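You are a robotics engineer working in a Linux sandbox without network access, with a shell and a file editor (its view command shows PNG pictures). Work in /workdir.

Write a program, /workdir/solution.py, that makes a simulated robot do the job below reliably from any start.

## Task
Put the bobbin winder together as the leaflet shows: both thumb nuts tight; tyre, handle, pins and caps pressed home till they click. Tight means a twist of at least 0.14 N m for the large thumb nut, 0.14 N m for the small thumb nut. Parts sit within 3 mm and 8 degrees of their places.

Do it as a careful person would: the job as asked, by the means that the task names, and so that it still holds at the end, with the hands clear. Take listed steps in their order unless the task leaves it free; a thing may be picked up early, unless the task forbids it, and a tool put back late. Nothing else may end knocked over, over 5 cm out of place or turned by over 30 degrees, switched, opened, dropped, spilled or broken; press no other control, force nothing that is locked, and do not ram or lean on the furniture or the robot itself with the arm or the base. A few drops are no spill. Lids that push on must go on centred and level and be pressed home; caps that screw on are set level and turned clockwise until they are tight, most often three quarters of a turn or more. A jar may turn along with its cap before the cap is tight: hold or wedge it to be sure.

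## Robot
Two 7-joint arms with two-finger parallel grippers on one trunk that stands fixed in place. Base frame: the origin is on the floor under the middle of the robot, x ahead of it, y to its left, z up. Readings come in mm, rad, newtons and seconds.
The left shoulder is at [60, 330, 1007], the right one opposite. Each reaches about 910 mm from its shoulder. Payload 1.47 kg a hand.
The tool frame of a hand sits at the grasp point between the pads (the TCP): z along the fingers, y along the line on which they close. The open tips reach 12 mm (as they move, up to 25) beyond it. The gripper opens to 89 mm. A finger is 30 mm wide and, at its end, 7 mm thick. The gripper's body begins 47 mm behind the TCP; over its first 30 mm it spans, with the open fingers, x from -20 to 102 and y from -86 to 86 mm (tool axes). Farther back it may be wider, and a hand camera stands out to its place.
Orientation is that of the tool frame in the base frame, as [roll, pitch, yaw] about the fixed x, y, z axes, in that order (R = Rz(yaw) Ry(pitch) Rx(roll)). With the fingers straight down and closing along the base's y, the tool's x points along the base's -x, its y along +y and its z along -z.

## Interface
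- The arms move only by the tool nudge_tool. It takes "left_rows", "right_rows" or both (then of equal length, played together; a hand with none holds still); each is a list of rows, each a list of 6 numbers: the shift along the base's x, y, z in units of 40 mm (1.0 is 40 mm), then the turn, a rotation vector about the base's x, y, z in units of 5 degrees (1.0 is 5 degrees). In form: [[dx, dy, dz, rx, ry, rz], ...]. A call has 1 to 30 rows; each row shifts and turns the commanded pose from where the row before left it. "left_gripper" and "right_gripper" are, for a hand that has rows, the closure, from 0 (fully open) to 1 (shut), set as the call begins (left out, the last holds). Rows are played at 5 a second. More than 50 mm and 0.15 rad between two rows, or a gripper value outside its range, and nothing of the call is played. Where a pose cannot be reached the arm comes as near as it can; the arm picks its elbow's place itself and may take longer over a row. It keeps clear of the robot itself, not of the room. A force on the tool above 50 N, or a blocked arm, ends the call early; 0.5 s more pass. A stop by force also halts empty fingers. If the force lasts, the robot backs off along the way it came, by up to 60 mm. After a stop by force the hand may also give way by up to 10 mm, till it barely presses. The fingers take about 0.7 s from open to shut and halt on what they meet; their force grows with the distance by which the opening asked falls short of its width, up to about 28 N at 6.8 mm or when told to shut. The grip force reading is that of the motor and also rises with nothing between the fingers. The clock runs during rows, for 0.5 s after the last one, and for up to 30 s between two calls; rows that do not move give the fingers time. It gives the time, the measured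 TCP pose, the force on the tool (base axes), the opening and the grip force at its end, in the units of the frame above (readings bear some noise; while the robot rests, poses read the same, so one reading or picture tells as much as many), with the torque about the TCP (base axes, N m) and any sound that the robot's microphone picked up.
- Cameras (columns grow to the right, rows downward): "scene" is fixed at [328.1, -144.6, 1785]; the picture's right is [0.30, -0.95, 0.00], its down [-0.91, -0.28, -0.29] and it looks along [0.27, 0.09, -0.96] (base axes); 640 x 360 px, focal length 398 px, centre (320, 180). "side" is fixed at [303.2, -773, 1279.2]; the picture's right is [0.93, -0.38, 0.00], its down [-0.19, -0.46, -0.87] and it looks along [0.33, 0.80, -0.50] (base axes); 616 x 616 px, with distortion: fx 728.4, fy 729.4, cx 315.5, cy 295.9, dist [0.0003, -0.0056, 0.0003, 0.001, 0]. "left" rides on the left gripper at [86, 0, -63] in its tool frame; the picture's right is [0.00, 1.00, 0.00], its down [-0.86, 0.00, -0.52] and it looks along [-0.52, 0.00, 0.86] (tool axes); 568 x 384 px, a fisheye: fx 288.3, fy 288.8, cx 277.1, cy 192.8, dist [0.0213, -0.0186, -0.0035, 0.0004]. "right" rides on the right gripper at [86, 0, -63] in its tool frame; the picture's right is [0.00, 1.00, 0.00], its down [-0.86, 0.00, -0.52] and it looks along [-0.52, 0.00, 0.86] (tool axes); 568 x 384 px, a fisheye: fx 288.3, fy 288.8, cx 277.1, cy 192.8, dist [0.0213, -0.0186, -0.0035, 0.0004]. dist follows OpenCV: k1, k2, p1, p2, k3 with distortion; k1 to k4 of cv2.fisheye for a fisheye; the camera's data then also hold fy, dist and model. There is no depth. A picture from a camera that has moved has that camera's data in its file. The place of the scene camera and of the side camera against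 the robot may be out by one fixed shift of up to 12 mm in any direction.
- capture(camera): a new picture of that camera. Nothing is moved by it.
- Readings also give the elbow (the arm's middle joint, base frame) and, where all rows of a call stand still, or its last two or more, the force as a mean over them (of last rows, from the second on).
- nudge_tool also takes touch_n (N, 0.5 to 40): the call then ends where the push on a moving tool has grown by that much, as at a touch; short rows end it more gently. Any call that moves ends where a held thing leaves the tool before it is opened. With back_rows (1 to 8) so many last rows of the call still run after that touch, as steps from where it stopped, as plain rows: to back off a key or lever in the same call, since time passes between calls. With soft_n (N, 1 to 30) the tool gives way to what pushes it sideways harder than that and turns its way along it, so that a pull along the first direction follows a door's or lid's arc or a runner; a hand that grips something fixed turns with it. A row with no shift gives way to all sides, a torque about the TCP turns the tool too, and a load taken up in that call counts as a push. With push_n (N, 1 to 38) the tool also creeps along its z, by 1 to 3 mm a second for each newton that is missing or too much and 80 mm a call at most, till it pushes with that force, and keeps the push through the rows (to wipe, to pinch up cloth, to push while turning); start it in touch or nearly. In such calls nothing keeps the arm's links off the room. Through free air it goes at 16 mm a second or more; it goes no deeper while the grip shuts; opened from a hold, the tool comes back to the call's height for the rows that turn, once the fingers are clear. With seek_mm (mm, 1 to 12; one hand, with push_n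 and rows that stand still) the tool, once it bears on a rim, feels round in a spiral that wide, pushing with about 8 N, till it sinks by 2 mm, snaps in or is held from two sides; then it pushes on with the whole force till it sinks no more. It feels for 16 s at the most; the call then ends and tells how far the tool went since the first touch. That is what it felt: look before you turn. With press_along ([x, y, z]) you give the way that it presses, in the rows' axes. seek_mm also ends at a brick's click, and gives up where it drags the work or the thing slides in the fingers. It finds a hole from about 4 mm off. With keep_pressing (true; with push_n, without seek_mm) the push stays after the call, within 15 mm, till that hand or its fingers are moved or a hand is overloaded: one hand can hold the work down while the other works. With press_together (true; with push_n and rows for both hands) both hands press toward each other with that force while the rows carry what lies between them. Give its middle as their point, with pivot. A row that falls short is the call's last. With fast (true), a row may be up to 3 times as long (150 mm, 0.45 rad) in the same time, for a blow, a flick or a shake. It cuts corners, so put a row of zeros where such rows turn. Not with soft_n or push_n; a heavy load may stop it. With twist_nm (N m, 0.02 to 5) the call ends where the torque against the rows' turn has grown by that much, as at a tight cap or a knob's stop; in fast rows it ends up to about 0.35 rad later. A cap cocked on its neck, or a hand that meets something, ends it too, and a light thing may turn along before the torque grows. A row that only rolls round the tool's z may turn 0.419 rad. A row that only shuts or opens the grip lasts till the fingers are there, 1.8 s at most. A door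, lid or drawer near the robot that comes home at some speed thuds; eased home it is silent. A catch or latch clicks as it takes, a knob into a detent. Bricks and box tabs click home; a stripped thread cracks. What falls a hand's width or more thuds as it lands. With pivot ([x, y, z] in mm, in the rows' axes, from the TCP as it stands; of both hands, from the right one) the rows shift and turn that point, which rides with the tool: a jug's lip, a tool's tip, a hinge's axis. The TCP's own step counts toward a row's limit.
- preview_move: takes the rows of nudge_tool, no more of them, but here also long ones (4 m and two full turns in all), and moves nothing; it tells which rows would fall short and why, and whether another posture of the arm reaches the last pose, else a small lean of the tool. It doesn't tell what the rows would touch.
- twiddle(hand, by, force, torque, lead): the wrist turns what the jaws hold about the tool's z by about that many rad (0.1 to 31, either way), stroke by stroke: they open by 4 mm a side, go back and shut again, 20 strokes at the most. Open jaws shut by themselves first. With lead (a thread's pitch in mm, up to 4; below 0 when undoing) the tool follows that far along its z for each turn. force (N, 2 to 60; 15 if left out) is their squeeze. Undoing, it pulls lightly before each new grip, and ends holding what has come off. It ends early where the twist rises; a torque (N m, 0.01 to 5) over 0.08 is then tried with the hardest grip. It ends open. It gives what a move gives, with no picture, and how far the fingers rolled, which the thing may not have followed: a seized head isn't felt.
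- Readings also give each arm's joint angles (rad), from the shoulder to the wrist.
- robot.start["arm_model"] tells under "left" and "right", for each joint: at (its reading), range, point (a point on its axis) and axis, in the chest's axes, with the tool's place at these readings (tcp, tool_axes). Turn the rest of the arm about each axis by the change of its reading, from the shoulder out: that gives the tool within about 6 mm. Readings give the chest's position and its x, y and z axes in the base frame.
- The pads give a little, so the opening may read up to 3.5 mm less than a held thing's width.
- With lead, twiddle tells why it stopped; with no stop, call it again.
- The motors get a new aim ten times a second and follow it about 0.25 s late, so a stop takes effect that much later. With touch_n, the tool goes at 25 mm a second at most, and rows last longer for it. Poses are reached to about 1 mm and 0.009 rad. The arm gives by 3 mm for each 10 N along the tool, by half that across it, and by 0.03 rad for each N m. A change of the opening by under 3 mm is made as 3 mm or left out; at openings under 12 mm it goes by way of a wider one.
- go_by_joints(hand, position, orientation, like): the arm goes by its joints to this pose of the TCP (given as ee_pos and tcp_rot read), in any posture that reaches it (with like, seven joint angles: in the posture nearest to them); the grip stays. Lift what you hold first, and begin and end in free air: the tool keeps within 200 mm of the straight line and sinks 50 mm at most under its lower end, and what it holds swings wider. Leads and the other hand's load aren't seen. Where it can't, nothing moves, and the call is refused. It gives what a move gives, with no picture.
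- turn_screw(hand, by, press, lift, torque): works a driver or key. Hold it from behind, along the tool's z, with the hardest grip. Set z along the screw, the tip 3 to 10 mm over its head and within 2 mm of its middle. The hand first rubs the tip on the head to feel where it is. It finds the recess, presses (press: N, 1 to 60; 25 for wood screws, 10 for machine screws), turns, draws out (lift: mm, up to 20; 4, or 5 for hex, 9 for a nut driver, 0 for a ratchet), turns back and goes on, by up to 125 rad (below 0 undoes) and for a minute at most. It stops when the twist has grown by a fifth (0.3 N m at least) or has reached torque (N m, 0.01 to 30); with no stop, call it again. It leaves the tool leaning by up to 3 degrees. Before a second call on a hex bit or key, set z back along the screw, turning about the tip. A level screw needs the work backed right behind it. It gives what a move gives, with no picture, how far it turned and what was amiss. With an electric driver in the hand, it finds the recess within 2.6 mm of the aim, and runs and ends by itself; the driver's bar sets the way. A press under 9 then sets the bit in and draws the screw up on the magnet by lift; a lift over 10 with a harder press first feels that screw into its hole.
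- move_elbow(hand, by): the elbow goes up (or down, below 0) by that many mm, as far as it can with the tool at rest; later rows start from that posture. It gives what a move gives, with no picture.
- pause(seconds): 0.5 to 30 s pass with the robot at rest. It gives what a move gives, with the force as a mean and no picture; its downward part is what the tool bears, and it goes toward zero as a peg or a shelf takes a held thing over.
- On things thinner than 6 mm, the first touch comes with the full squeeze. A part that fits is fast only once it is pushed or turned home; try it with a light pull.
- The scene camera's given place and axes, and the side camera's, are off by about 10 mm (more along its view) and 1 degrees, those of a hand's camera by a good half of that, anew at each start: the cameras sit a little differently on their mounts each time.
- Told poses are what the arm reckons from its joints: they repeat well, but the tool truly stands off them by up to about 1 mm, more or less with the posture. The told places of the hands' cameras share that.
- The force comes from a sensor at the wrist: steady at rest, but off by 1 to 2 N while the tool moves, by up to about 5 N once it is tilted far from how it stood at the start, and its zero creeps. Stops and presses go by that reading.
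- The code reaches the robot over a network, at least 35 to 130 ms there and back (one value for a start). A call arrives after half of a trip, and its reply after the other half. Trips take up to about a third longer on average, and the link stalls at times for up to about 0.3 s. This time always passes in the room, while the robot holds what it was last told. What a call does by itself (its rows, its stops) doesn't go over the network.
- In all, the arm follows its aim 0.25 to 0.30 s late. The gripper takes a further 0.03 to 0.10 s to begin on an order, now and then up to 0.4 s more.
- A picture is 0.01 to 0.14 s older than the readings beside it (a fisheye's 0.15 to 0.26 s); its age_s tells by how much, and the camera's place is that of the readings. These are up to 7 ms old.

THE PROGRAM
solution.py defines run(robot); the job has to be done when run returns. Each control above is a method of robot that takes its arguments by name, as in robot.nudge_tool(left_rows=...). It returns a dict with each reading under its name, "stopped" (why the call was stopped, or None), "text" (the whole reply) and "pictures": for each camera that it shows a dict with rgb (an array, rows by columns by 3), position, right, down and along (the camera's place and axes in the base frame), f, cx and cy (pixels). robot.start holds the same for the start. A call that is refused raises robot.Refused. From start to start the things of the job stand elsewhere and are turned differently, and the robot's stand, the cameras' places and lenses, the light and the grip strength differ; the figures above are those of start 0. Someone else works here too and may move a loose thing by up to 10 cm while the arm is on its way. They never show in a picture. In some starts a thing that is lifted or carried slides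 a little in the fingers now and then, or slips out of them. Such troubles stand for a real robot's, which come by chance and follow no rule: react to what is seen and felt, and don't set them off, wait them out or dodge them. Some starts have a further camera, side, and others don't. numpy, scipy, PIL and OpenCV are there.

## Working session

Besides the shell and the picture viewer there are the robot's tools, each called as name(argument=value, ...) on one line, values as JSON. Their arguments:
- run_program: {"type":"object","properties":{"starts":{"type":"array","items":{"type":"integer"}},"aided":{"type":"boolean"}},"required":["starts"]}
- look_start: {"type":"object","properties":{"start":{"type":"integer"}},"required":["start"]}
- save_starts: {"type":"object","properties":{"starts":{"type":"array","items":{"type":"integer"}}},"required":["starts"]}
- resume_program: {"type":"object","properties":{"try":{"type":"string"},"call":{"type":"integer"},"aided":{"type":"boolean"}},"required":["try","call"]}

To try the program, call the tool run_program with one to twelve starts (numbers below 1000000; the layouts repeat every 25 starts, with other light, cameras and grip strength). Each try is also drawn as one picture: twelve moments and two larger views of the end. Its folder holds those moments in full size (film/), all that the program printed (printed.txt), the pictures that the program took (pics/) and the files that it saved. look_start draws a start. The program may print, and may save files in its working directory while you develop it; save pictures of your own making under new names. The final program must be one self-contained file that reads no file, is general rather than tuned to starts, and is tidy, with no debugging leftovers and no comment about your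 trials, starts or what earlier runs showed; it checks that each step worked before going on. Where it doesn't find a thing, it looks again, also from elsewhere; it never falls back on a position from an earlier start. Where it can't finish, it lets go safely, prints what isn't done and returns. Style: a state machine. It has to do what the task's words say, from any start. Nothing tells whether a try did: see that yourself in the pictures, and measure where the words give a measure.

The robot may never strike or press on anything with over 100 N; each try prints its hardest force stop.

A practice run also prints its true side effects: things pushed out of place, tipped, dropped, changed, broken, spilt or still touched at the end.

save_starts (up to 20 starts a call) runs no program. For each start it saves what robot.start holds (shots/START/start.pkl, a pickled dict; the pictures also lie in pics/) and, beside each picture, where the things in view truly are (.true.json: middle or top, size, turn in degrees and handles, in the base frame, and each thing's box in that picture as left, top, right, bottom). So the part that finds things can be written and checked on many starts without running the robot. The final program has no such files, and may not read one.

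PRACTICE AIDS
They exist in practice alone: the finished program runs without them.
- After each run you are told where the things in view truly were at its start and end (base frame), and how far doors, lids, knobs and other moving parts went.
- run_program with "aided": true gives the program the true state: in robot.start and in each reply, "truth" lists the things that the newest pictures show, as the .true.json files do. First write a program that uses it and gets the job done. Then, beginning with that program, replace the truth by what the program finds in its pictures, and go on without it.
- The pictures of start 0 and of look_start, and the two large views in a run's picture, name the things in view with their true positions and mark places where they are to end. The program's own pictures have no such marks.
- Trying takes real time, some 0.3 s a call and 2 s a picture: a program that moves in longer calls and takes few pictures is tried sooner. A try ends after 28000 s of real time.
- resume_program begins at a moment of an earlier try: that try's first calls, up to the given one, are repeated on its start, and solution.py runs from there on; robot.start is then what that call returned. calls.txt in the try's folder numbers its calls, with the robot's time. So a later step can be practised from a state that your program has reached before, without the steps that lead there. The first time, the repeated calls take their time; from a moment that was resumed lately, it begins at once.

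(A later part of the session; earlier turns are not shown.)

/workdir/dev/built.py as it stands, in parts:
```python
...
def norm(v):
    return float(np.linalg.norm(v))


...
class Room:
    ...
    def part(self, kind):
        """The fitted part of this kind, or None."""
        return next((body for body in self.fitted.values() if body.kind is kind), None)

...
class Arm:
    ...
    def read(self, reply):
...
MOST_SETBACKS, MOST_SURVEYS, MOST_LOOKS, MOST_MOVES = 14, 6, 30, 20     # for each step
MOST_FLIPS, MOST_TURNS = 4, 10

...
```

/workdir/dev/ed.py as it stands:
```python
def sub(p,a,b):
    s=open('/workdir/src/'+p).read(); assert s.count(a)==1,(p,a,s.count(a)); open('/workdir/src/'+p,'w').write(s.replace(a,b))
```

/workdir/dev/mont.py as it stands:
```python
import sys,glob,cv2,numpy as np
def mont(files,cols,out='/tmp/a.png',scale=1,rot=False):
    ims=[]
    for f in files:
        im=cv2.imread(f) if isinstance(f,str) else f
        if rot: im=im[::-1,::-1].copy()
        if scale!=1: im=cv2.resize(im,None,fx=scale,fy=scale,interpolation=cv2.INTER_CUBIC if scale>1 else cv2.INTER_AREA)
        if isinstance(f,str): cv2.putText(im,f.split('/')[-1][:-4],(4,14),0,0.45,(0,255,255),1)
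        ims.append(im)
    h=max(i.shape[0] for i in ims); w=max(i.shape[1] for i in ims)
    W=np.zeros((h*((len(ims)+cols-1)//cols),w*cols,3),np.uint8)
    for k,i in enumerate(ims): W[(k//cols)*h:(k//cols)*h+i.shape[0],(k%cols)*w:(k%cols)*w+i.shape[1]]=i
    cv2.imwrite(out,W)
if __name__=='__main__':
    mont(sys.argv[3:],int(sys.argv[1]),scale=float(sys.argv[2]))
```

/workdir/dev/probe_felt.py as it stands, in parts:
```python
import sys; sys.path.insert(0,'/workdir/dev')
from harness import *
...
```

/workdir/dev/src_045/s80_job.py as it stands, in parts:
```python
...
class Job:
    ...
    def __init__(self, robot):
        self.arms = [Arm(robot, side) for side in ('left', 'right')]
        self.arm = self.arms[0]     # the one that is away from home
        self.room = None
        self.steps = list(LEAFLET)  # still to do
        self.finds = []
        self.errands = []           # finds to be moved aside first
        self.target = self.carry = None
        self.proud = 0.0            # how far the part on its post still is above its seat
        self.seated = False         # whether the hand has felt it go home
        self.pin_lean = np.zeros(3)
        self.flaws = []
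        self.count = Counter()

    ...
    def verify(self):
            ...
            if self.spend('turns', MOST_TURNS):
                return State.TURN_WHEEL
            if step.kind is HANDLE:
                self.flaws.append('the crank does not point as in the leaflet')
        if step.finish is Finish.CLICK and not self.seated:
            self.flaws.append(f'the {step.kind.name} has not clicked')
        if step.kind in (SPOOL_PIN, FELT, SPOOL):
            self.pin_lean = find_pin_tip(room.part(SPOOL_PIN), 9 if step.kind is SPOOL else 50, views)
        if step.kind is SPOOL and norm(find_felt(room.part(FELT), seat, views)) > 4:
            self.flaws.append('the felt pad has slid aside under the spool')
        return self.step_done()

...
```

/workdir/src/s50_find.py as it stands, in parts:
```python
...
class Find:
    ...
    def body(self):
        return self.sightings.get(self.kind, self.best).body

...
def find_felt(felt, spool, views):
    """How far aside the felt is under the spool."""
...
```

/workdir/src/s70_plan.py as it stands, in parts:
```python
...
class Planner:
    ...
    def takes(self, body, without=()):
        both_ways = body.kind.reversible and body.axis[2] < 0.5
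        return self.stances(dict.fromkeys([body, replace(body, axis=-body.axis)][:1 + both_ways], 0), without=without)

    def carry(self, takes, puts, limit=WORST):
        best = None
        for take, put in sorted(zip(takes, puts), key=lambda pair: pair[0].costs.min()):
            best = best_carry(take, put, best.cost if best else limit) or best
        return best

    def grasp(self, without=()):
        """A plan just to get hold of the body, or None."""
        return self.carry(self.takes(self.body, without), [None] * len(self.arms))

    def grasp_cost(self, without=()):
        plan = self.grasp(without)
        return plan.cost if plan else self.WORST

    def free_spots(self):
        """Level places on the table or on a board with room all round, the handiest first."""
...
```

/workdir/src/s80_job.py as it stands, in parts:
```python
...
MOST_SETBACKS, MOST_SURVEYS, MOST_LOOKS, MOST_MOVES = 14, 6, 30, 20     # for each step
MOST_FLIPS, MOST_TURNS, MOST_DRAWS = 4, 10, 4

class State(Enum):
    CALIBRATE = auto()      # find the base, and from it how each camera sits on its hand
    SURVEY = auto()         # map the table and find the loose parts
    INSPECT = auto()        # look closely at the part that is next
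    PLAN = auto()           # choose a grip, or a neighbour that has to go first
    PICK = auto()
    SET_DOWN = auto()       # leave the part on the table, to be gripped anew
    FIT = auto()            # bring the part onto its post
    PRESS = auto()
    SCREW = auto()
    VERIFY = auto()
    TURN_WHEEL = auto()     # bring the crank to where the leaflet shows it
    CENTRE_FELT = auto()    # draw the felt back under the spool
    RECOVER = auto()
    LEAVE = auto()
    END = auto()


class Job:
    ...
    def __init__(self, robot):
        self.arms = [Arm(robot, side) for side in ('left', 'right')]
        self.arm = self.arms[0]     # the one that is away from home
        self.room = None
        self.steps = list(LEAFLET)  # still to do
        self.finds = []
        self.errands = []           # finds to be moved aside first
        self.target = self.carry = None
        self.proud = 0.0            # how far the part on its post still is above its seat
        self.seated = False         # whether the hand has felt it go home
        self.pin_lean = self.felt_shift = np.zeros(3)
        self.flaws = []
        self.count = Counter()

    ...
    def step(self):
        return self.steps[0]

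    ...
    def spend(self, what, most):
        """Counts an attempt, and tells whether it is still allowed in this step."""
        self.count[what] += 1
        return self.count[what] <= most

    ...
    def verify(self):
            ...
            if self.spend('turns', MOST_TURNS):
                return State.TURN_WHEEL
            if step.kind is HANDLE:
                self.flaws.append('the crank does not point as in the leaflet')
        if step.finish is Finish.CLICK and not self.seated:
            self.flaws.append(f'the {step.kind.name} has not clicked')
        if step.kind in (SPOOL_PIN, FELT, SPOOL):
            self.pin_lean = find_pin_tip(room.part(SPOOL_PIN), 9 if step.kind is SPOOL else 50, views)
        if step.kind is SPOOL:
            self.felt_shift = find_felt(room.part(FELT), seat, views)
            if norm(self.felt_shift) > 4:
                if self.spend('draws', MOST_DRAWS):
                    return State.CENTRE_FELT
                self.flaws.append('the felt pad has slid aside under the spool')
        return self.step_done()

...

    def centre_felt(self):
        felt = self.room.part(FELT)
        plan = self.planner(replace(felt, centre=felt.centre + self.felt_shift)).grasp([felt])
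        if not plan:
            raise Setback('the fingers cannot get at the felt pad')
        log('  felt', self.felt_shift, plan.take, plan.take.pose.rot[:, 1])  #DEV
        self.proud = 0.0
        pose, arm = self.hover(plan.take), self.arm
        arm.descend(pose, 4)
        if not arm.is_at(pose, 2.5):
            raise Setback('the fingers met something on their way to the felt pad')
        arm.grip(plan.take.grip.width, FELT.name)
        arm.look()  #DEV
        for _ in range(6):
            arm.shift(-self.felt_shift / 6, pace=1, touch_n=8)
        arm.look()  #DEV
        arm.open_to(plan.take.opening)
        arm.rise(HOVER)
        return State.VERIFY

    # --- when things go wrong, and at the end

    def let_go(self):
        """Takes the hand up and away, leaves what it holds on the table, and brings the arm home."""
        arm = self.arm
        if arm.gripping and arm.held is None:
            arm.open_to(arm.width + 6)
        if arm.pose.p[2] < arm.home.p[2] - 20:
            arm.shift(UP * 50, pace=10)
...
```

run_program(starts=[28,90,96,87,88,92,93,98,62,63,64,66], aided=true)

```text
start 28: the program ran to its end; ended at 1119 s after 899 calls; force stops 0; side effects: winder spool is still touched; picture: runs/062_start28/film.png
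truly, at the start (base frame, mm): brass spacer middle [613.0, -12.0, 745.0], turned 63.0 degrees; brass spacer middle [830.0, 112.0, 745.0], turned 41.0 degrees; bobbin spindle middle [623.0, 107.0, 761.0], turned -121.0 degrees; brass bobbin middle [594.0, -350.0, 746.0], turned 106.0 degrees; drive wheel middle [720.0, -304.0, 761.0], turned -160.0 degrees; tension disc middle [598.0, 289.0, 758.0], turned -88.0 degrees; tension disc middle [596.0, 349.0, 758.0], turned -88.0 degrees; tension spring middle [747.0, 321.0, 754.0], turned 114.0 degrees; felt pad middle [672.0, 306.0, 758.0], turned -88.0 degrees; cotton spool middle [765.0, 379.0, 769.0], turned -88.0 degrees; rubber tyre middle [522.0, -289.0, 744.0], turned -13.0 degrees; bobbin cap middle [672.0, -160.0, 755.0], turned -90.0 degrees; large thumb nut middle [679.0, -394.0, 747.0], turned -112.0 degrees; crank handle middle [609.0, 60.0, 748.0], turned -99.0 degrees; small thumb nut middle [634.0, 543.0, 746.0], turned -7.0 degrees; spool pin middle [781.0, 250.0, 751.0], turned -29.0 degrees
truly, at the end (base frame, mm): brass spacer middle [613.0, -12.0, 745.0], turned 63.0 degrees; brass spacer middle [830.0, 112.0, 745.0], turned 41.0 degrees; bobbin spindle middle [623.0, 107.0, 761.0], turned -121.0 degrees; brass bobbin middle [594.0, -350.0, 746.0], turned 106.0 degrees; drive wheel middle [720.0, -304.0, 761.0], turned -159.0 degrees; tension disc middle [598.0, 289.0, 758.0], turned -88.0 degrees; tension disc middle [596.0, 349.0, 758.0], turned -88.0 degrees; tension spring middle [747.0, 321.0, 754.0], turned 114.0 degrees; felt pad middle [768.0, 182.0, 780.0], turned -93.0 degrees; cotton spool middle [767.0, 182.0, 804.0], turned -122.0 degrees; rubber tyre middle [522.0, -289.0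, 744.0], turned -13.0 degrees; bobbin cap middle [672.0, -160.0, 755.0], turned -90.0 degrees; large thumb nut middle [679.0, -394.0, 747.0], turned -112.0 degrees; crank handle middle [609.0, 60.0, 748.0], turned -99.0 degrees; small thumb nut middle [634.0, 543.0, 746.0], turned -7.0 degrees; spool pin middle [767.0, 182.0, 795.0], turned 135.0 degrees

start 90: the program ran to its end; ended at 1215 s after 912 calls; force stops 0; side effects: winder spool is still touched; picture: runs/062_start90/film.png
truly, at the start (base frame, mm): brass spacer middle [530.0, 205.0, 745.0], turned 25.0 degrees; brass spacer middle [747.0, -253.0, 753.0], turned -6.0 degrees; bobbin spindle middle [572.0, 178.0, 761.0], turned 177.0 degrees; brass bobbin middle [643.0, -106.0, 754.0], turned -171.0 degrees; drive wheel middle [584.0, 12.0, 753.0], turned 85.0 degrees; tension disc middle [602.0, 280.0, 758.0], turned -90.0 degrees; tension disc middle [602.0, 340.0, 758.0], turned -90.0 degrees; tension spring middle [713.0, 249.0, 754.0], turned -43.0 degrees; felt pad middle [677.0, 295.0, 758.0], turned -90.0 degrees; cotton spool middle [772.0, 365.0, 769.0], turned -90.0 degrees; rubber tyre middle [791.0, -76.0, 752.0], turned -47.0 degrees; bobbin cap middle [669.0, -158.0, 755.0], turned -86.0 degrees; large thumb nut middle [807.0, -358.0, 747.0], turned 102.0 degrees; crank handle middle [614.0, 87.0, 748.0], turned 82.0 degrees; small thumb nut middle [714.0, 512.0, 746.0], turned -127.0 degrees; spool pin middle [787.0, 306.0, 756.0], turned 165.0 degrees
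truly, at the end (base frame, mm): brass spacer middle [530.0, 205.0, 745.0], turned 25.0 degrees; brass spacer middle [747.0, -253.0, 753.0], turned -6.0 degrees; bobbin spindle middle [572.0, 178.0, 761.0], turned 177.0 degrees; brass bobbin middle [643.0, -106.0, 754.0], turned -171.0 degrees; drive wheel middle [584.0, 12.0, 753.0], turned 85.0 degrees; tension disc middle [602.0, 280.0, 758.0], turned -90.0 degrees; tension disc middle [602.0, 340.0, 758.0], turned -90.0 degrees; tension spring middle [713.0, 249.0, 754.0], turned -43.0 degrees; felt pad middle [768.0, 182.0, 780.0], turned -107.0 degrees; cotton spool middle [767.0, 182.0, 804.0], turned -87.0 degrees; rubber tyre middle [791.0, -76.0, 752.0], turned -47.0 degrees; bobbin cap middle [669.0, -158.0, 755.0], turned -86.0 degrees; large thumb nut middle [807.0, -358.0, 747.0], turned 102.0 degrees; crank handle middle [614.0, 87.0, 748.0], turned 82.0 degrees; small thumb nut middle [714.0, 512.0, 746.0], turned -127.0 degrees; spool pin middle [767.0, 182.0, 795.0], turned 120.0 degrees

start 96: the program ran to its end; ended at 529 s after 406 calls; force stops 0; side effects: none; picture: runs/062_start96/film.png
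truly, at the start (base frame, mm): brass spacer middle [648.0, -29.0, 745.0], turned 114.0 degrees; brass spacer middle [623.0, -108.0, 753.0], turned -75.0 degrees; bobbin spindle middle [565.0, -10.0, 761.0], turned -18.0 degrees; brass bobbin middle [807.0, -332.0, 746.0], turned -83.0 degrees; drive wheel middle [864.0, -201.0, 757.0], turned 140.0 degrees; tension disc middle [615.0, 265.0, 758.0], turned -83.0 degrees; tension disc middle [607.0, 325.0, 758.0], turned -83.0 degrees; tension spring middle [632.0, 16.0, 746.0], turned -143.0 degrees; felt pad middle [687.0, 290.0, 758.0], turned -83.0 degrees; cotton spool middle [772.0, 371.0, 769.0], turned -83.0 degrees; rubber tyre middle [721.0, -116.0, 752.0], turned 83.0 degrees; bobbin cap middle [672.0, -160.0, 755.0], turned -90.0 degrees; large thumb nut middle [630.0, -348.0, 747.0], turned 161.0 degrees; crank handle middle [523.0, 115.0, 748.0], turned 68.0 degrees; small thumb nut middle [607.0, 104.0, 746.0], turned -168.0 degrees; spool pin middle [707.0, 239.0, 751.0], turned -44.0 degrees
truly, at the end (base frame, mm): brass spacer middle [648.0, -29.0, 745.0], turned 114.0 degrees; brass spacer middle [623.0, -108.0, 753.0], turned -75.0 degrees; bobbin spindle middle [565.0, -10.0, 761.0], turned -18.0 degrees; brass bobbin middle [807.0, -332.0, 746.0], turned -83.0 degrees; drive wheel middle [864.0, -201.0, 757.0], turned 140.0 degrees; tension disc middle [615.0, 265.0, 758.0], turned -83.0 degrees; tension disc middle [607.0, 325.0, 758.0], turned -83.0 degrees; tension spring middle [632.0, 16.0, 746.0], turned -143.0 degrees; felt pad middle [687.0, 290.0, 758.0], turned -83.0 degrees; cotton spool middle [772.0, 371.0, 769.0], turned -83.0 degrees; rubber tyre middle [721.0, -116.0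, 752.0], turned 83.0 degrees; bobbin cap middle [672.0, -160.0, 755.0], turned -90.0 degrees; large thumb nut middle [630.0, -348.0, 747.0], turned 161.0 degrees; crank handle middle [523.0, 115.0, 748.0], turned 68.0 degrees; small thumb nut middle [607.0, 104.0, 746.0], turned -168.0 degrees; spool pin middle [609.0, 149.0, 749.0], turned -53.0 degrees

start 87: the program ran to its end; ended at 1047 s after 867 calls; force stops 1, the hardest at 50 N; side effects: winder spool is still touched; picture: runs/062_start87/film.png
truly, at the start (base frame, mm): brass spacer middle [612.0, -349.0, 745.0], turned 123.0 degrees; brass spacer middle [522.0, -122.0, 745.0], turned -19.0 degrees; bobbin spindle middle [530.0, 31.0, 761.0], turned 166.0 degrees; brass bobbin middle [534.0, -249.0, 746.0], turned -135.0 degrees; drive wheel middle [762.0, -235.0, 761.0], turned -90.0 degrees; tension disc middle [602.0, 280.0, 758.0], turned -90.0 degrees; tension disc middle [602.0, 340.0, 758.0], turned -90.0 degrees; tension spring middle [632.0, 99.0, 746.0], turned -52.0 degrees; felt pad middle [677.0, 295.0, 758.0], turned -90.0 degrees; cotton spool middle [772.0, 365.0, 769.0], turned -90.0 degrees; rubber tyre middle [671.0, -292.0, 752.0], turned 17.0 degrees; bobbin cap middle [672.0, -160.0, 755.0], turned -90.0 degrees; large thumb nut middle [869.0, -210.0, 747.0], turned 53.0 degrees; crank handle middle [732.0, -56.0, 754.0], turned 136.0 degrees; small thumb nut middle [650.0, 539.0, 746.0], turned -40.0 degrees; spool pin middle [526.0, 284.0, 748.0], turned -164.0 degrees
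truly, at the end (base frame, mm): brass spacer middle [612.0, -349.0, 745.0], turned 123.0 degrees; brass spacer middle [522.0, -122.0, 745.0], turned -19.0 degrees; bobbin spindle middle [530.0, 31.0, 761.0], turned 166.0 degrees; brass bobbin middle [534.0, -249.0, 746.0], turned -135.0 degrees; drive wheel middle [762.0, -235.0, 761.0], turned -90.0 degrees; tension disc middle [602.0, 280.0, 758.0], turned -90.0 degrees; tension disc middle [602.0, 340.0, 758.0], turned -90.0 degrees; tension spring middle [632.0, 99.0, 746.0], turned -52.0 degrees; felt pad middle [767.0, 182.0, 780.0], turned -105.0 degrees; cotton spool middle [767.0, 182.0, 804.0], turned -84.0 degrees; rubber tyre middle [671.0, -292.0, 752.0], turned 17.0 degrees; bobbin cap middle [672.0, -160.0, 755.0], turned -90.0 degrees; large thumb nut middle [869.0, -210.0, 747.0], turned 53.0 degrees; crank handle middle [732.0, -56.0, 754.0], turned 136.0 degrees; small thumb nut middle [650.0, 539.0, 746.0], turned -40.0 degrees; spool pin middle [767.0, 182.0, 795.0], turned 91.0 degrees

start 88: the program ran to its end; ended at 1107 s after 896 calls; force stops 0; side effects: winder spool is still touched; picture: runs/062_start88/film.png
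truly, at the start (base frame, mm): brass spacer middle [627.0, 17.0, 745.0], turned -110.0 degrees; brass spacer middle [516.0, -281.0, 745.0], turned -26.0 degrees; bobbin spindle middle [845.0, -24.0, 761.0], turned 13.0 degrees; brass bobbin middle [578.0, -401.0, 746.0], turned -142.0 degrees; drive wheel middle [686.0, -434.0, 753.0], turned 145.0 degrees; tension disc middle [602.0, 230.0, 758.0], turned -90.0 degrees; tension disc middle [602.0, 290.0, 758.0], turned -90.0 degrees; tension spring middle [637.0, 119.0, 746.0], turned 46.0 degrees; felt pad middle [677.0, 245.0, 758.0], turned -90.0 degrees; cotton spool middle [772.0, 315.0, 769.0], turned -90.0 degrees; rubber tyre middle [560.0, -197.0, 750.0], turned 70.0 degrees; bobbin cap middle [672.0, -210.0, 755.0], turned -90.0 degrees; large thumb nut middle [525.0, 34.0, 747.0], turned 109.0 degrees; crank handle middle [716.0, -178.0, 757.0], turned 28.0 degrees; small thumb nut middle [577.0, 119.0, 746.0], turned -32.0 degrees; spool pin middle [714.0, 484.0, 748.0], turned 35.0 degrees
truly, at the end (base frame, mm): brass spacer middle [627.0, 17.0, 745.0], turned -110.0 degrees; brass spacer middle [516.0, -281.0, 745.0], turned -26.0 degrees; bobbin spindle middle [845.0, -24.0, 761.0], turned 13.0 degrees; brass bobbin middle [578.0, -401.0, 746.0], turned -142.0 degrees; drive wheel middle [686.0, -434.0, 753.0], turned 145.0 degrees; tension disc middle [602.0, 230.0, 758.0], turned -90.0 degrees; tension disc middle [602.0, 290.0, 758.0], turned -90.0 degrees; tension spring middle [637.0, 119.0, 746.0], turned 46.0 degrees; felt pad middle [768.0, 132.0, 780.0], turned -103.0 degrees; cotton spool middle [768.0, 132.0, 804.0], turned -122.0 degrees; rubber tyre middle [560.0, -197.0,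 750.0], turned 70.0 degrees; bobbin cap middle [672.0, -210.0, 755.0], turned -90.0 degrees; large thumb nut middle [525.0, 34.0, 747.0], turned 109.0 degrees; crank handle middle [716.0, -178.0, 757.0], turned 28.0 degrees; small thumb nut middle [577.0, 119.0, 746.0], turned -32.0 degrees; spool pin middle [767.0, 132.0, 795.0], turned 90.0 degrees

start 92: the program ran to its end; ended at 1054 s after 854 calls; force stops 0; side effects: winder spool is still touched; picture: runs/062_start92/film.png
truly, at the start (base frame, mm): brass spacer middle [634.0, -131.0, 753.0], turned 158.0 degrees; brass spacer middle [854.0, -185.0, 745.0], turned 174.0 degrees; bobbin spindle middle [729.0, -279.0, 769.0], turned -18.0 degrees; brass bobbin middle [528.0, -175.0, 746.0], turned 131.0 degrees; drive wheel middle [702.0, -383.0, 758.0], turned -68.0 degrees; tension disc middle [602.0, 230.0, 758.0], turned -90.0 degrees; tension disc middle [602.0, 290.0, 758.0], turned -90.0 degrees; tension spring middle [528.0, 403.0, 746.0], turned 108.0 degrees; felt pad middle [677.0, 245.0, 758.0], turned -90.0 degrees; cotton spool middle [772.0, 315.0, 769.0], turned -90.0 degrees; rubber tyre middle [600.0, -349.0, 752.0], turned 147.0 degrees; bobbin cap middle [672.0, -210.0, 755.0], turned -90.0 degrees; large thumb nut middle [571.0, 13.0, 747.0], turned -91.0 degrees; crank handle middle [621.0, 85.0, 749.0], turned 129.0 degrees; small thumb nut middle [556.0, 373.0, 750.0], turned -89.0 degrees; spool pin middle [587.0, 447.0, 751.0], turned -59.0 degrees
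truly, at the end (base frame, mm): brass spacer middle [634.0, -131.0, 753.0], turned 158.0 degrees; brass spacer middle [854.0, -185.0, 745.0], turned 174.0 degrees; bobbin spindle middle [729.0, -279.0, 769.0], turned -18.0 degrees; brass bobbin middle [528.0, -175.0, 746.0], turned 131.0 degrees; drive wheel middle [702.0, -383.0, 758.0], turned -68.0 degrees; tension disc middle [602.0, 230.0, 758.0], turned -90.0 degrees; tension disc middle [602.0, 290.0, 758.0], turned -90.0 degrees; tension spring middle [528.0, 403.0, 746.0], turned 108.0 degrees; felt pad middle [768.0, 132.0, 780.0], turned -95.0 degrees; cotton spool middle [768.0, 132.0, 804.0], turned -122.0 degrees; rubber tyre middle [600.0, -349.0, 752.0], turned 147.0 degrees; bobbin cap middle [672.0, -210.0, 755.0], turned -90.0 degrees; large thumb nut middle [571.0, 13.0, 747.0], turned -91.0 degrees; crank handle middle [621.0, 85.0, 749.0], turned 129.0 degrees; small thumb nut middle [556.0, 373.0, 750.0], turned -89.0 degrees; spool pin middle [767.0, 132.0, 795.0], turned 76.0 degrees

start 93: the program ran to its end; ended at 1100 s after 858 calls; force stops 0; side effects: winder spool is still touched; picture: runs/062_start93/film.png
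truly, at the start (base frame, mm): brass spacer middle [638.0, 5.0, 745.0], turned -85.0 degrees; brass spacer middle [836.0, -40.0, 745.0], turned -99.0 degrees; bobbin spindle middle [536.0, -421.0, 761.0], turned 120.0 degrees; brass bobbin middle [586.0, -444.0, 746.0], turned 78.0 degrees; drive wheel middle [725.0, -385.0, 761.0], turned 51.0 degrees; tension disc middle [602.0, 180.0, 758.0], turned -90.0 degrees; tension disc middle [602.0, 240.0, 758.0], turned -90.0 degrees; tension spring middle [697.0, 448.0, 746.0], turned 6.0 degrees; felt pad middle [677.0, 195.0, 758.0], turned -90.0 degrees; cotton spool middle [772.0, 265.0, 769.0], turned -90.0 degrees; rubber tyre middle [514.0, -339.0, 744.0], turned 15.0 degrees; bobbin cap middle [672.0, -260.0, 755.0], turned -90.0 degrees; large thumb nut middle [534.0, -273.0, 747.0], turned -8.0 degrees; crank handle middle [556.0, -128.0, 748.0], turned 130.0 degrees; small thumb nut middle [586.0, -1.0, 746.0], turned -175.0 degrees; spool pin middle [532.0, 298.0, 748.0], turned 138.0 degrees
truly, at the end (base frame, mm): brass spacer middle [638.0, 5.0, 745.0], turned -85.0 degrees; brass spacer middle [836.0, -40.0, 745.0], turned -99.0 degrees; bobbin spindle middle [536.0, -421.0, 761.0], turned 120.0 degrees; brass bobbin middle [586.0, -444.0, 746.0], turned 78.0 degrees; drive wheel middle [725.0, -385.0, 761.0], turned 51.0 degrees; tension disc middle [602.0, 180.0, 758.0], turned -90.0 degrees; tension disc middle [602.0, 240.0, 758.0], turned -90.0 degrees; tension spring middle [697.0, 448.0, 746.0], turned 6.0 degrees; felt pad middle [767.0, 82.0, 780.0], turned -93.0 degrees; cotton spool middle [768.0, 82.0, 804.0], turned -94.0 degrees; rubber tyre middle [514.0, -339.0, 744.0], turned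 15.0 degrees; bobbin cap middle [672.0, -260.0, 755.0], turned -90.0 degrees; large thumb nut middle [534.0, -273.0, 747.0], turned -8.0 degrees; crank handle middle [556.0, -128.0, 748.0], turned 130.0 degrees; small thumb nut middle [586.0, -1.0, 746.0], turned -175.0 degrees; spool pin middle [768.0, 82.0, 795.0], turned 90.0 degrees

start 98: the program ran to its end; ended at 1087 s after 865 calls; force stops 0; side effects: winder spool is still touched; picture: runs/062_start98/film.png
truly, at the start (base frame, mm): brass spacer middle [628.0, -376.0, 745.0], turned -75.0 degrees; brass spacer middle [594.0, -125.0, 753.0], turned 14.0 degrees; bobbin spindle middle [542.0, -239.0, 761.0], turned -40.0 degrees; brass bobbin middle [617.0, 128.0, 746.0], turned 165.0 degrees; drive wheel middle [646.0, -294.0, 761.0], turned 14.0 degrees; tension disc middle [602.0, 280.0, 758.0], turned -90.0 degrees; tension disc middle [602.0, 340.0, 758.0], turned -90.0 degrees; tension spring middle [534.0, 303.0, 746.0], turned -106.0 degrees; felt pad middle [677.0, 295.0, 758.0], turned -90.0 degrees; cotton spool middle [772.0, 365.0, 769.0], turned -90.0 degrees; rubber tyre middle [571.0, 50.0, 744.0], turned -159.0 degrees; bobbin cap middle [672.0, -160.0, 755.0], turned -90.0 degrees; large thumb nut middle [518.0, -41.0, 747.0], turned -104.0 degrees; crank handle middle [832.0, 231.0, 749.0], turned 119.0 degrees; small thumb nut middle [567.0, 204.0, 746.0], turned 165.0 degrees; spool pin middle [531.0, 426.0, 748.0], turned 151.0 degrees
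truly, at the end (base frame, mm): brass spacer middle [628.0, -376.0, 745.0], turned -75.0 degrees; brass spacer middle [594.0, -125.0, 753.0], turned 14.0 degrees; bobbin spindle middle [542.0, -239.0, 761.0], turned -40.0 degrees; brass bobbin middle [617.0, 128.0, 746.0], turned 165.0 degrees; drive wheel middle [646.0, -294.0, 761.0], turned 14.0 degrees; tension disc middle [602.0, 280.0, 758.0], turned -90.0 degrees; tension disc middle [602.0, 340.0, 758.0], turned -90.0 degrees; tension spring middle [534.0, 303.0, 746.0], turned -106.0 degrees; felt pad middle [768.0, 183.0, 780.0], turned -110.0 degrees; cotton spool middle [767.0, 183.0, 804.0], turned -84.0 degrees; rubber tyre middle [571.0, 50.0, 744.0], turned -159.0 degrees; bobbin cap middle [672.0, -160.0, 755.0], turned -90.0 degrees; large thumb nut middle [518.0, -41.0, 747.0], turned -104.0 degrees; crank handle middle [831.0, 232.0, 749.0], turned 126.0 degrees; small thumb nut middle [567.0, 204.0, 746.0], turned 165.0 degrees; spool pin middle [767.0, 182.0, 795.0], turned 120.0 degrees

start 62: the program ran to its end; ended at 1144 s after 873 calls; force stops 0; side effects: winder spool is still touched; picture: runs/062_start62/film.png
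truly, at the start (base frame, mm): brass spacer middle [612.0, -349.0, 745.0], turned 123.0 degrees; brass spacer middle [522.0, -122.0, 745.0], turned -19.0 degrees; bobbin spindle middle [530.0, 31.0, 761.0], turned 166.0 degrees; brass bobbin middle [534.0, -249.0, 746.0], turned -135.0 degrees; drive wheel middle [762.0, -235.0, 761.0], turned -90.0 degrees; tension disc middle [602.0, 280.0, 758.0], turned -90.0 degrees; tension disc middle [602.0, 340.0, 758.0], turned -90.0 degrees; tension spring middle [632.0, 99.0, 746.0], turned -52.0 degrees; felt pad middle [677.0, 295.0, 758.0], turned -90.0 degrees; cotton spool middle [772.0, 365.0, 769.0], turned -90.0 degrees; rubber tyre middle [671.0, -292.0, 752.0], turned 17.0 degrees; bobbin cap middle [672.0, -160.0, 755.0], turned -90.0 degrees; large thumb nut middle [869.0, -210.0, 747.0], turned 53.0 degrees; crank handle middle [732.0, -56.0, 754.0], turned 136.0 degrees; small thumb nut middle [650.0, 539.0, 746.0], turned -40.0 degrees; spool pin middle [526.0, 284.0, 748.0], turned -164.0 degrees
truly, at the end (base frame, mm): brass spacer middle [612.0, -349.0, 745.0], turned 123.0 degrees; brass spacer middle [522.0, -122.0, 745.0], turned -19.0 degrees; bobbin spindle middle [530.0, 31.0, 761.0], turned 166.0 degrees; brass bobbin middle [534.0, -249.0, 746.0], turned -135.0 degrees; drive wheel middle [762.0, -235.0, 761.0], turned -90.0 degrees; tension disc middle [602.0, 280.0, 758.0], turned -90.0 degrees; tension disc middle [602.0, 340.0, 758.0], turned -90.0 degrees; tension spring middle [632.0, 99.0, 746.0], turned -52.0 degrees; felt pad middle [767.0, 183.0, 780.0], turned -106.0 degrees; cotton spool middle [766.0, 182.0, 804.0], turned -127.0 degrees; rubber tyre middle [671.0, -292.0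, 752.0], turned 17.0 degrees; bobbin cap middle [672.0, -160.0, 755.0], turned -90.0 degrees; large thumb nut middle [869.0, -210.0, 747.0], turned 53.0 degrees; crank handle middle [732.0, -56.0, 754.0], turned 136.0 degrees; small thumb nut middle [650.0, 539.0, 746.0], turned -40.0 degrees; spool pin middle [766.0, 182.0, 796.0], turned 90.0 degrees

start 63: the program ran to its end; ended at 1105 s after 890 calls; force stops 0; side effects: winder spool is still touched; picture: runs/062_start63/film.png
truly, at the start (base frame, mm): brass spacer middle [627.0, 17.0, 745.0], turned -110.0 degrees; brass spacer middle [516.0, -281.0, 745.0], turned -26.0 degrees; bobbin spindle middle [845.0, -24.0, 761.0], turned 13.0 degrees; brass bobbin middle [578.0, -401.0, 746.0], turned -142.0 degrees; drive wheel middle [686.0, -434.0, 753.0], turned 145.0 degrees; tension disc middle [602.0, 230.0, 758.0], turned -90.0 degrees; tension disc middle [602.0, 290.0, 758.0], turned -90.0 degrees; tension spring middle [637.0, 119.0, 746.0], turned 46.0 degrees; felt pad middle [677.0, 245.0, 758.0], turned -90.0 degrees; cotton spool middle [772.0, 315.0, 769.0], turned -90.0 degrees; rubber tyre middle [560.0, -197.0, 750.0], turned 70.0 degrees; bobbin cap middle [672.0, -210.0, 755.0], turned -90.0 degrees; large thumb nut middle [525.0, 34.0, 747.0], turned 109.0 degrees; crank handle middle [716.0, -178.0, 757.0], turned 28.0 degrees; small thumb nut middle [577.0, 119.0, 746.0], turned -32.0 degrees; spool pin middle [714.0, 484.0, 748.0], turned 35.0 degrees
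truly, at the end (base frame, mm): brass spacer middle [627.0, 17.0, 745.0], turned -110.0 degrees; brass spacer middle [516.0, -281.0, 745.0], turned -26.0 degrees; bobbin spindle middle [845.0, -24.0, 761.0], turned 13.0 degrees; brass bobbin middle [578.0, -401.0, 746.0], turned -142.0 degrees; drive wheel middle [686.0, -434.0, 753.0], turned 145.0 degrees; tension disc middle [602.0, 230.0, 758.0], turned -90.0 degrees; tension disc middle [602.0, 290.0, 758.0], turned -90.0 degrees; tension spring middle [637.0, 119.0, 746.0], turned 46.0 degrees; felt pad middle [768.0, 132.0, 780.0], turned -103.0 degrees; cotton spool middle [768.0, 132.0, 804.0], turned -123.0 degrees; rubber tyre middle [560.0, -197.0, 750.0], turned 70.0 degrees; bobbin cap middle [672.0, -210.0, 755.0], turned -90.0 degrees; large thumb nut middle [525.0, 34.0, 747.0], turned 109.0 degrees; crank handle middle [716.0, -178.0, 757.0], turned 28.0 degrees; small thumb nut middle [577.0, 119.0, 746.0], turned -32.0 degrees; spool pin middle [767.0, 132.0, 795.0], turned 90.0 degrees

start 64: the program ran to its end; ended at 1228 s after 959 calls; force stops 0; side effects: winder spool is still touched; picture: runs/062_start64/film.png
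truly, at the start (base frame, mm): brass spacer middle [908.0, -211.0, 745.0], turned -179.0 degrees; brass spacer middle [544.0, -145.0, 745.0], turned 66.0 degrees; bobbin spindle middle [632.0, 27.0, 761.0], turned 63.0 degrees; brass bobbin middle [734.0, -73.0, 754.0], turned 125.0 degrees; drive wheel middle [668.0, -333.0, 758.0], turned -152.0 degrees; tension disc middle [602.0, 280.0, 758.0], turned -90.0 degrees; tension disc middle [602.0, 340.0, 758.0], turned -90.0 degrees; tension spring middle [584.0, 169.0, 746.0], turned -78.0 degrees; felt pad middle [677.0, 295.0, 758.0], turned -90.0 degrees; cotton spool middle [772.0, 365.0, 769.0], turned -90.0 degrees; rubber tyre middle [800.0, -72.0, 752.0], turned 134.0 degrees; bobbin cap middle [672.0, -160.0, 755.0], turned -90.0 degrees; large thumb nut middle [535.0, -216.0, 747.0], turned 129.0 degrees; crank handle middle [613.0, -200.0, 757.0], turned 103.0 degrees; small thumb nut middle [633.0, 194.0, 746.0], turned 7.0 degrees; spool pin middle [778.0, 250.0, 751.0], turned -36.0 degrees
truly, at the end (base frame, mm): brass spacer middle [908.0, -211.0, 745.0], turned -179.0 degrees; brass spacer middle [544.0, -145.0, 745.0], turned 66.0 degrees; bobbin spindle middle [632.0, 27.0, 761.0], turned 63.0 degrees; brass bobbin middle [734.0, -73.0, 754.0], turned 125.0 degrees; drive wheel middle [668.0, -333.0, 758.0], turned -152.0 degrees; tension disc middle [602.0, 280.0, 758.0], turned -90.0 degrees; tension disc middle [602.0, 340.0, 758.0], turned -90.0 degrees; tension spring middle [584.0, 169.0, 746.0], turned -78.0 degrees; felt pad middle [768.0, 182.0, 780.0], turned -100.0 degrees; cotton spool middle [767.0, 182.0, 804.0], turned -123.0 degrees; rubber tyre middle [800.0, -72.0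, 752.0], turned 134.0 degrees; bobbin cap middle [672.0, -160.0, 755.0], turned -90.0 degrees; large thumb nut middle [535.0, -216.0, 747.0], turned 129.0 degrees; crank handle middle [613.0, -200.0, 757.0], turned 103.0 degrees; small thumb nut middle [633.0, 194.0, 746.0], turned 7.0 degrees; spool pin middle [767.0, 182.0, 795.0], turned 179.0 degrees

start 66: the program ran to its end; ended at 1148 s after 893 calls; force stops 0; side effects: winder spool is still touched; picture: runs/062_start66/film.png
truly, at the start (base frame, mm): brass spacer middle [736.0, -352.0, 745.0], turned -5.0 degrees; brass spacer middle [522.0, -142.0, 745.0], turned -55.0 degrees; bobbin spindle middle [594.0, -226.0, 769.0], turned 75.0 degrees; brass bobbin middle [554.0, 52.0, 746.0], turned 32.0 degrees; drive wheel middle [898.0, -237.0, 753.0], turned -10.0 degrees; tension disc middle [602.0, 280.0, 758.0], turned -90.0 degrees; tension disc middle [602.0, 340.0, 758.0], turned -90.0 degrees; tension spring middle [526.0, 312.0, 746.0], turned 57.0 degrees; felt pad middle [677.0, 295.0, 758.0], turned -90.0 degrees; cotton spool middle [772.0, 365.0, 769.0], turned -90.0 degrees; rubber tyre middle [615.0, -27.0, 744.0], turned 130.0 degrees; bobbin cap middle [672.0, -160.0, 755.0], turned -90.0 degrees; large thumb nut middle [586.0, -275.0, 755.0], turned -70.0 degrees; crank handle middle [637.0, 75.0, 748.0], turned -85.0 degrees; small thumb nut middle [750.0, 251.0, 754.0], turned -110.0 degrees; spool pin middle [546.0, 459.0, 748.0], turned 172.0 degrees
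truly, at the end (base frame, mm): brass spacer middle [736.0, -352.0, 745.0], turned -5.0 degrees; brass spacer middle [522.0, -142.0, 745.0], turned -55.0 degrees; bobbin spindle middle [594.0, -226.0, 769.0], turned 75.0 degrees; brass bobbin middle [554.0, 52.0, 746.0], turned 32.0 degrees; drive wheel middle [898.0, -237.0, 753.0], turned -10.0 degrees; tension disc middle [602.0, 280.0, 758.0], turned -90.0 degrees; tension disc middle [602.0, 340.0, 758.0], turned -90.0 degrees; tension spring middle [526.0, 312.0, 746.0], turned 57.0 degrees; felt pad middle [768.0, 182.0, 780.0], turned -101.0 degrees; cotton spool middle [768.0, 182.0, 804.0], turned -87.0 degrees; rubber tyre middle [615.0, -27.0, 744.0], turned 130.0 degrees; bobbin cap middle [672.0, -160.0, 755.0], turned -90.0 degrees; large thumb nut middle [586.0, -275.0, 755.0], turned -70.0 degrees; crank handle middle [637.0, 75.0, 748.0], turned -85.0 degrees; small thumb nut middle [750.0, 251.0, 754.0], turned -110.0 degrees; spool pin middle [767.0, 182.0, 795.0], turned 150.0 degrees
```

```bash
cd /workdir; grep -h "EVENT" runs/062_*/out.txt | sort | uniq -c; for k in 90 62; do echo == $k; grep " T \|TRIAL" runs/062_start$k/out.txt | awk '/TRIAL/{t=$2; next}{print t, $0}' | sed 's/\.0//g' | cut -c1-110 | head -14; done; grep -h "  foot" runs/062_start90/out.txt | awk '{printf "%s ", $2}'; echo; grep -v "^    #\|find " runs/062_start96/out.txt | tail -32 | cut -c1-170
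```

```text
     11 NO EVENT
== 90
       T 326 nudge_tool [([767, 182, 780], -105, 1), ([767, 182, 795], 120, 1)]
       T 368 nudge_tool [([767, 182, 780], -105, 0), ([767, 182, 795], 120, 0)]
0       T 371 nudge_tool [([767, 182, 780], -105, 1), ([767, 182, 795], 120, 1)]
0       T 372 nudge_tool [([767, 182, 780], -105, 1), ([767, 183, 795], 120, 1)]
1       T 374 nudge_tool [([767, 182, 780], -105, 1), ([767, 182, 795], 120, 1)]
2       T 379 nudge_tool [([767, 182, 780], -105, 0), ([767, 182, 795], 120, 0)]
5       T 394 nudge_tool [([767, 182, 780], -105, 1), ([767, 183, 795], 120, 1)]
7       T 402 nudge_tool [([767, 182, 780], -105, 1), ([766, 183, 795], 120, 1)]
8       T 409 nudge_tool [([767, 182, 780], -105, 1), ([766, 182, 795], 120, 1)]
8       T 410 nudge_tool [([766, 182, 780], -105, 1), ([766, 182, 795], 120, 1)]
11       T 423 nudge_tool [([766, 182, 780], -105, 1), ([766, 183, 795], 120, 1)]
12       T 429 nudge_tool [([766, 182, 780], -105, 1), ([766, 182, 795], 120, 1)]
12       T 432 nudge_tool [([766, 181, 780], -105, 2), ([766, 181, 795], 120, 2)]
13       T 433 nudge_tool [([766, 182, 780], -105, 2), ([766, 182, 795], 120, 2)]
== 62
       T 286 nudge_tool [([767, 183, 780], -105, 1), ([767, 183, 795], 90, 1)]
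       T 327 nudge_tool [([768, 183, 780], -105, 1), ([767, 183, 795], 90, 1)]
       T 328 nudge_tool [([767, 183, 780], -105, 0), ([767, 182, 795], 90, 0)]
       T 329 nudge_tool [([768, 183, 780], -105, 0), ([767, 182, 795], 90, 0)]
       T 330 nudge_tool [([768, 182, 780], -105, 0), ([767, 182, 795], 90, 0)]
1       T 336 nudge_tool [([768, 182, 780], -105, 1), ([767, 182, 795], 90, 1)]
2       T 339 nudge_tool [([768, 182, 780], -105, 0), ([767, 182, 795], 90, 0)]
2       T 342 nudge_tool [([767, 182, 780], -105, 0), ([767, 182, 795], 90, 0)]
4       T 350 nudge_tool [([768, 182, 780], -105, 1), ([767, 182, 795], 90, 1)]
5       T 358 nudge_tool [([768, 182, 780], -105, 0), ([767, 182, 795], 90, 1)]
6       T 359 nudge_tool [([768, 182, 780], -105, 1), ([767, 182, 795], 90, 1)]
6       T 362 nudge_tool [([768, 182, 780], -105, 0), ([767, 182, 795], 90, 1)]
7       T 363 nudge_tool [([768, 182, 780], -105, 0), ([767, 182, 795], 90, 0)]
7       T 366 nudge_tool [([767, 182, 780], -105, 0), ([767, 182, 795], 90, 0)]
27.7 28.1 28.0 28.7 29.0 28.6 27.6 28.4 29.2 28.0 27.5 28.8 30.2 28.2 28.3 30.6 27.3 28.7 27.8 27.7 28.6 28.6 28.2 27.9 27.9 27.8 28.5 31.0 28.9 28.1 28.0 28.6 27.6 28.4 27.5 27.7 27.8 27.8 27.9 27.2 27.5 28.8 27.2 28.8 28.7 26.0 26.2 30.3 25.7 26.0 26.0 26.0 25.9 26.1 26.1 25.8 25.5 26.0 26.1 26.1 26.1 26.3 26.2 25.9 25.9 26.0 26.0 26.2 26.1 26.2 25.8 25.8 25.8 26.1 26.0 26.0 26.0 25.9 26.2 26.2 25.9 26.2 26.2 27.2 25.9 25.7 26.2 26.0 26.2 25.9 26.0 26.1 26.1 26.2 25.6 26.4 26.4 25.8 30.2 25.9 26.4 25.8 25.8 26.1 26.2 25.9 25.8 26.0 25.7 25.9 
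Setback in PLAN: there is no way to grip the spool pin
RECOVER #192 spool pin t=243 cpu=38
INSPECT #196 spool pin t=251 cpu=38
   seen spool pin [706.7 239.7 752.3] moved [0.  0.3 2. ] tilt 89 hd 46 m 0.41 c 0.79 spool_pin:16
PLAN #209 spool pin t=266 cpu=39
PICK #209 spool pin t=266 cpu=41
  carry 8.4 grip 5.5 [l l15 to-32 y15 top o30 c2.1] [l l9 to-72 y0 low o30 c0.8]
   hover [ 0.22  0.8  -0.09] 0.52 51
Setback in PICK: the fingers did not get hold of the spool pin
RECOVER #220 spool pin t=282 cpu=41
INSPECT #225 spool pin t=290 cpu=41
SURVEY #225 spool pin t=290 cpu=41
INSPECT #338 spool pin t=406 cpu=77
   seen spool pin [709.2 238.5 751. ] moved [-0.4 -0.4  0.7] tilt 90 hd 44 m 0.49 c 0.73 spool_pin:38
PLAN #354 spool pin t=454 cpu=78
PICK #354 spool pin t=454 cpu=79
  carry 9.0 grip 6.5 [l l15 to-37 y15 low o30 c1.9] [l l9 to104 y0 low o30 c0.6]
   hover [ 0.57  0.59 -0.05] 0.56 61
Setback in PICK: the fingers did not get hold of the spool pin
RECOVER #365 spool pin t=470 cpu=79
INSPECT #370 spool pin t=478 cpu=79
   nothing at spool pin [681. 110. 755.]
INSPECT #381 spool pin t=493 cpu=80
   seen spool pin [712.7 238.8 750.9] moved [ 3.5  0.4 -0. ] tilt 89 hd 44 m 0.55 c 0.77 spool_pin:46
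PLAN #391 spool pin t=504 cpu=81
PICK #391 spool pin t=504 cpu=83
  carry 15.9 grip 8.1 [l l15 to-36 y-15 low o27 c6.7] [l l11 to87 y-7 top o30 c1.0]
   hover [-0.37  0.11 -0.04] 0.53 50
SET_DOWN #405 spool pin t=525 cpu=83
Setback in SET_DOWN: the spool pin slipped out of the fingers
RECOVER #406 spool pin t=529 cpu=83
END t=529 cpu=83
```

```bash
cd /workdir && python - <<'E'
import glob,re,numpy as np
for d in sorted(glob.glob('runs/0*_start*/'),key=lambda d:int(d.split('start')[1][:-1])):
    if int(d[5:8]) not in (24,26,29,38,52,54,57,44,45): continue
    import os
    f=d+'out.txt' if os.path.exists(d+'out.txt') else d+'printed.txt'
    t=open(f).read(); ev=[]
    for m in re.finditer(r'seen ([a-z ]+) \[[^\]]*\] moved \[([^\]]*)\]',t):
        v=np.linalg.norm([float(x) for x in m[2].split()][:2])
        if v>8: ev.append('%s+%.0f'%(m[1].split()[-1],v))
    ev+=['gone:'+x.split()[-1] for x in re.findall(r'the ([a-z ]+) is no longer there',t)]
    ev+=['none:'+x.split()[-1] for x in re.findall(r'nothing at ([a-z ]+) \[',t)][:2]
    n=len(re.findall('slipped out',t))
    print('%s%s%s'%(d.split('start')[1][:-1],' S%d'%n if n else '',' '+','.join(ev[:4]) if ev else ''),end=' | ')
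E
```

```text
0 S2 none:spacer,none:spacer | 1 S3 none:cap,none:cap | 2 S2 spindle+18 | 3 | 4 S3 spacer+9,spacer+13,spring+9 | 5 spring+12 | 6 none:nut | 7 S3 | 8 | 9 S2 none:spring,none:spring | 10 | 11 gone:spacer,none:spacer,none:spacer | 12 | 13 | 14 | 15 | 16 gone:spacer | 17 S1 gone:spindle | 18 S1 | 19 S3 | 20 | 21 | 22 S1 gone:guide | 23 | 25 none:spindle | 26 | 27 spindle+20,none:spring | 28 S1 | 29 none:spring,none:spring | 30 | 31 | 32 | 33 none:tyre,none:spring | 34 S1 none:wheel | 35 | 36 S3 none:spacer | 37 | 38 none:spindle,none:spring | 39 none:spring,none:spring | 40 pin+10 | 41 none:spring,none:spring | 42 gone:nut,none:nut | 43 none:spacer | 44 none:spring,none:spring | 45 | 46 none:wheel | 47 S1 none:spindle | 48 S1 none:spring,none:spring | 50 none:nut | 51 | 52 spindle+19,none:spring,none:spring | 53 none:spacer,none:spring | 54 none:spring | 55 | 56 S4 none:spring,none:spring | 57 | 58 | 59 pin+11 | 60 S2 none:nut | 61 gone:spring,none:spring,none:spring | 62 S1 none:bobbin,none:bobbin | 63 S2 spindle+12,none:spring,none:spring | 64 gone:spacer,none:spacer,none:spacer | 65 none:tyre | 66 | 67 | 68 none:nut | 69 none:spring,none:spring | 70 | 71 | 72 S1 spring+16 | 73 S2 spindle+17,none:spacer,none:spring | 75 gone:spring | 76 S1 gone:guide | 77 | 78 | 79 | 80 | 81 S2 gone:spacer | 82 S2 | 83 | 84 | 85 | 86 | 87 | 88 | 89 S1 | 90 | 91 S1 | 92 | 93 | 94 | 95 S2 none:spindle | 96 | 97 S1 | 98 | 
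```

```bash
cd /workdir && cat > /tmp/e.py <<'E'
import sys,re; sys.path.insert(0,'/workdir/dev')
from ed import sub
sub('s70_plan.py','''    def grasp(self, without=()):
        """A plan just to get hold of the body, or None."""
        return self.carry(self.takes(self.body, without), [None] * len(self.arms))

    def grasp_cost(self, without=()):
        plan = self.grasp(without)
        return plan.cost if plan else self.WORST
''','''    def grasp_cost(self, without=()):
        """What it costs just to get hold of the body."""
        plan = self.carry(self.takes(self.body, without), [None] * len(self.arms))
        return plan.cost if plan else self.WORST
''')
sub('s80_job.py','''    CENTRE_FELT = auto()    # draw the felt back under the spool
''','')
sub('s80_job.py','''MOST_FLIPS, MOST_TURNS, MOST_DRAWS = 4, 10, 4''','''MOST_FLIPS, MOST_TURNS = 4, 10''')
sub('s80_job.py','''        if step.kind is SPOOL:
            self.felt_shift = find_felt(room.part(FELT), seat, views)
            if norm(self.felt_shift) > 4:
                if self.spend('draws', MOST_DRAWS):
                    return State.CENTRE_FELT
                self.flaws.append('the felt pad has slid aside under the spool')
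''','''        if step.kind is SPOOL and norm(find_felt(room.part(FELT), seat, views)) > 4:
            self.flaws.append('the felt pad has slid aside under the spool')
''')
sub('s80_job.py','''        self.pin_lean = self.felt_shift = np.zeros(3)
''','''        self.pin_lean = np.zeros(3)
''')
s=open('/workdir/src/s80_job.py').read()
a=s.index('    def centre_felt(self):'); b=s.index('    # --- when things go wrong')
open('/workdir/src/s80_job.py','w').write(s[:a]+s[b:])
E
python /tmp/e.py; awk '/^    #/{n=substr($1,2)+0; if((n>=215&&n<=221)||(n>=360&&n<=366)||(n>=400&&n<=406))print}' runs/062_start96/out.txt | cut -c1-170
python - <<'E'
import cv2,glob,sys; sys.path.insert(0,'/workdir/dev')
from mont import mont
def v(d,n): return cv2.imread(min(glob.glob('/workdir/runs/%s/v/*.png'%d),key=lambda s:abs(int(s[-8:-4])-n)))
a=cv2.rotate(v('057_start96',1417)[0:240,0:260],cv2.ROTATE_90_CLOCKWISE); a=cv2.resize(a[98:],(568,384),interpolation=cv2.INTER_CUBIC)
mont([a,v('062_start96',203),v('062_start96',209),v('062_start96',217),v('062_start96',362),v('062_start96',400)],3)
E
```

```text
    #218 tcp [-54.4 135.2  28.1] F [0.7 0.5 0.7] w 30.0 {'touch_n': 6} 
    #219 tcp [-54.2 135.3  22.1] F [0.5 0.5 0.8] w 30.0 {'touch_n': 4} 
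    #220 tcp [-52.  136.1  28.6] F [-0.2  1.7  7.9] w 0.0  
    #363 tcp [-51.7 134.9  27.9] F [0.8 0.9 0.7] w 30.0 {'touch_n': 6} 
    #364 tcp [-51.5 134.7  23. ] F [0.7 1.  0.8] w 30.0 {'touch_n': 4} 
    #365 tcp [-49.  136.3  28.7] F [0.6 2.2 7.6] w 0.0  
    #402 tcp [-37.6 146.7  28.2] F [0.8 0.9 0.9] w 26.9 {'touch_n': 6} 
    #403 tcp [-38.4 145.5  21.5] F [0.9 1.1 0.7] w 26.9 {'touch_n': 4} 
    #404 tcp [-38.  145.8  21.8] F [1.1 1.4 1. ] w 19.6  
    #406 foot [-61.2  87.3  39.7] F [0.3 0.5 0.2] w 0.0  stopped in row 17 (left hand): the held thing left the tool
```

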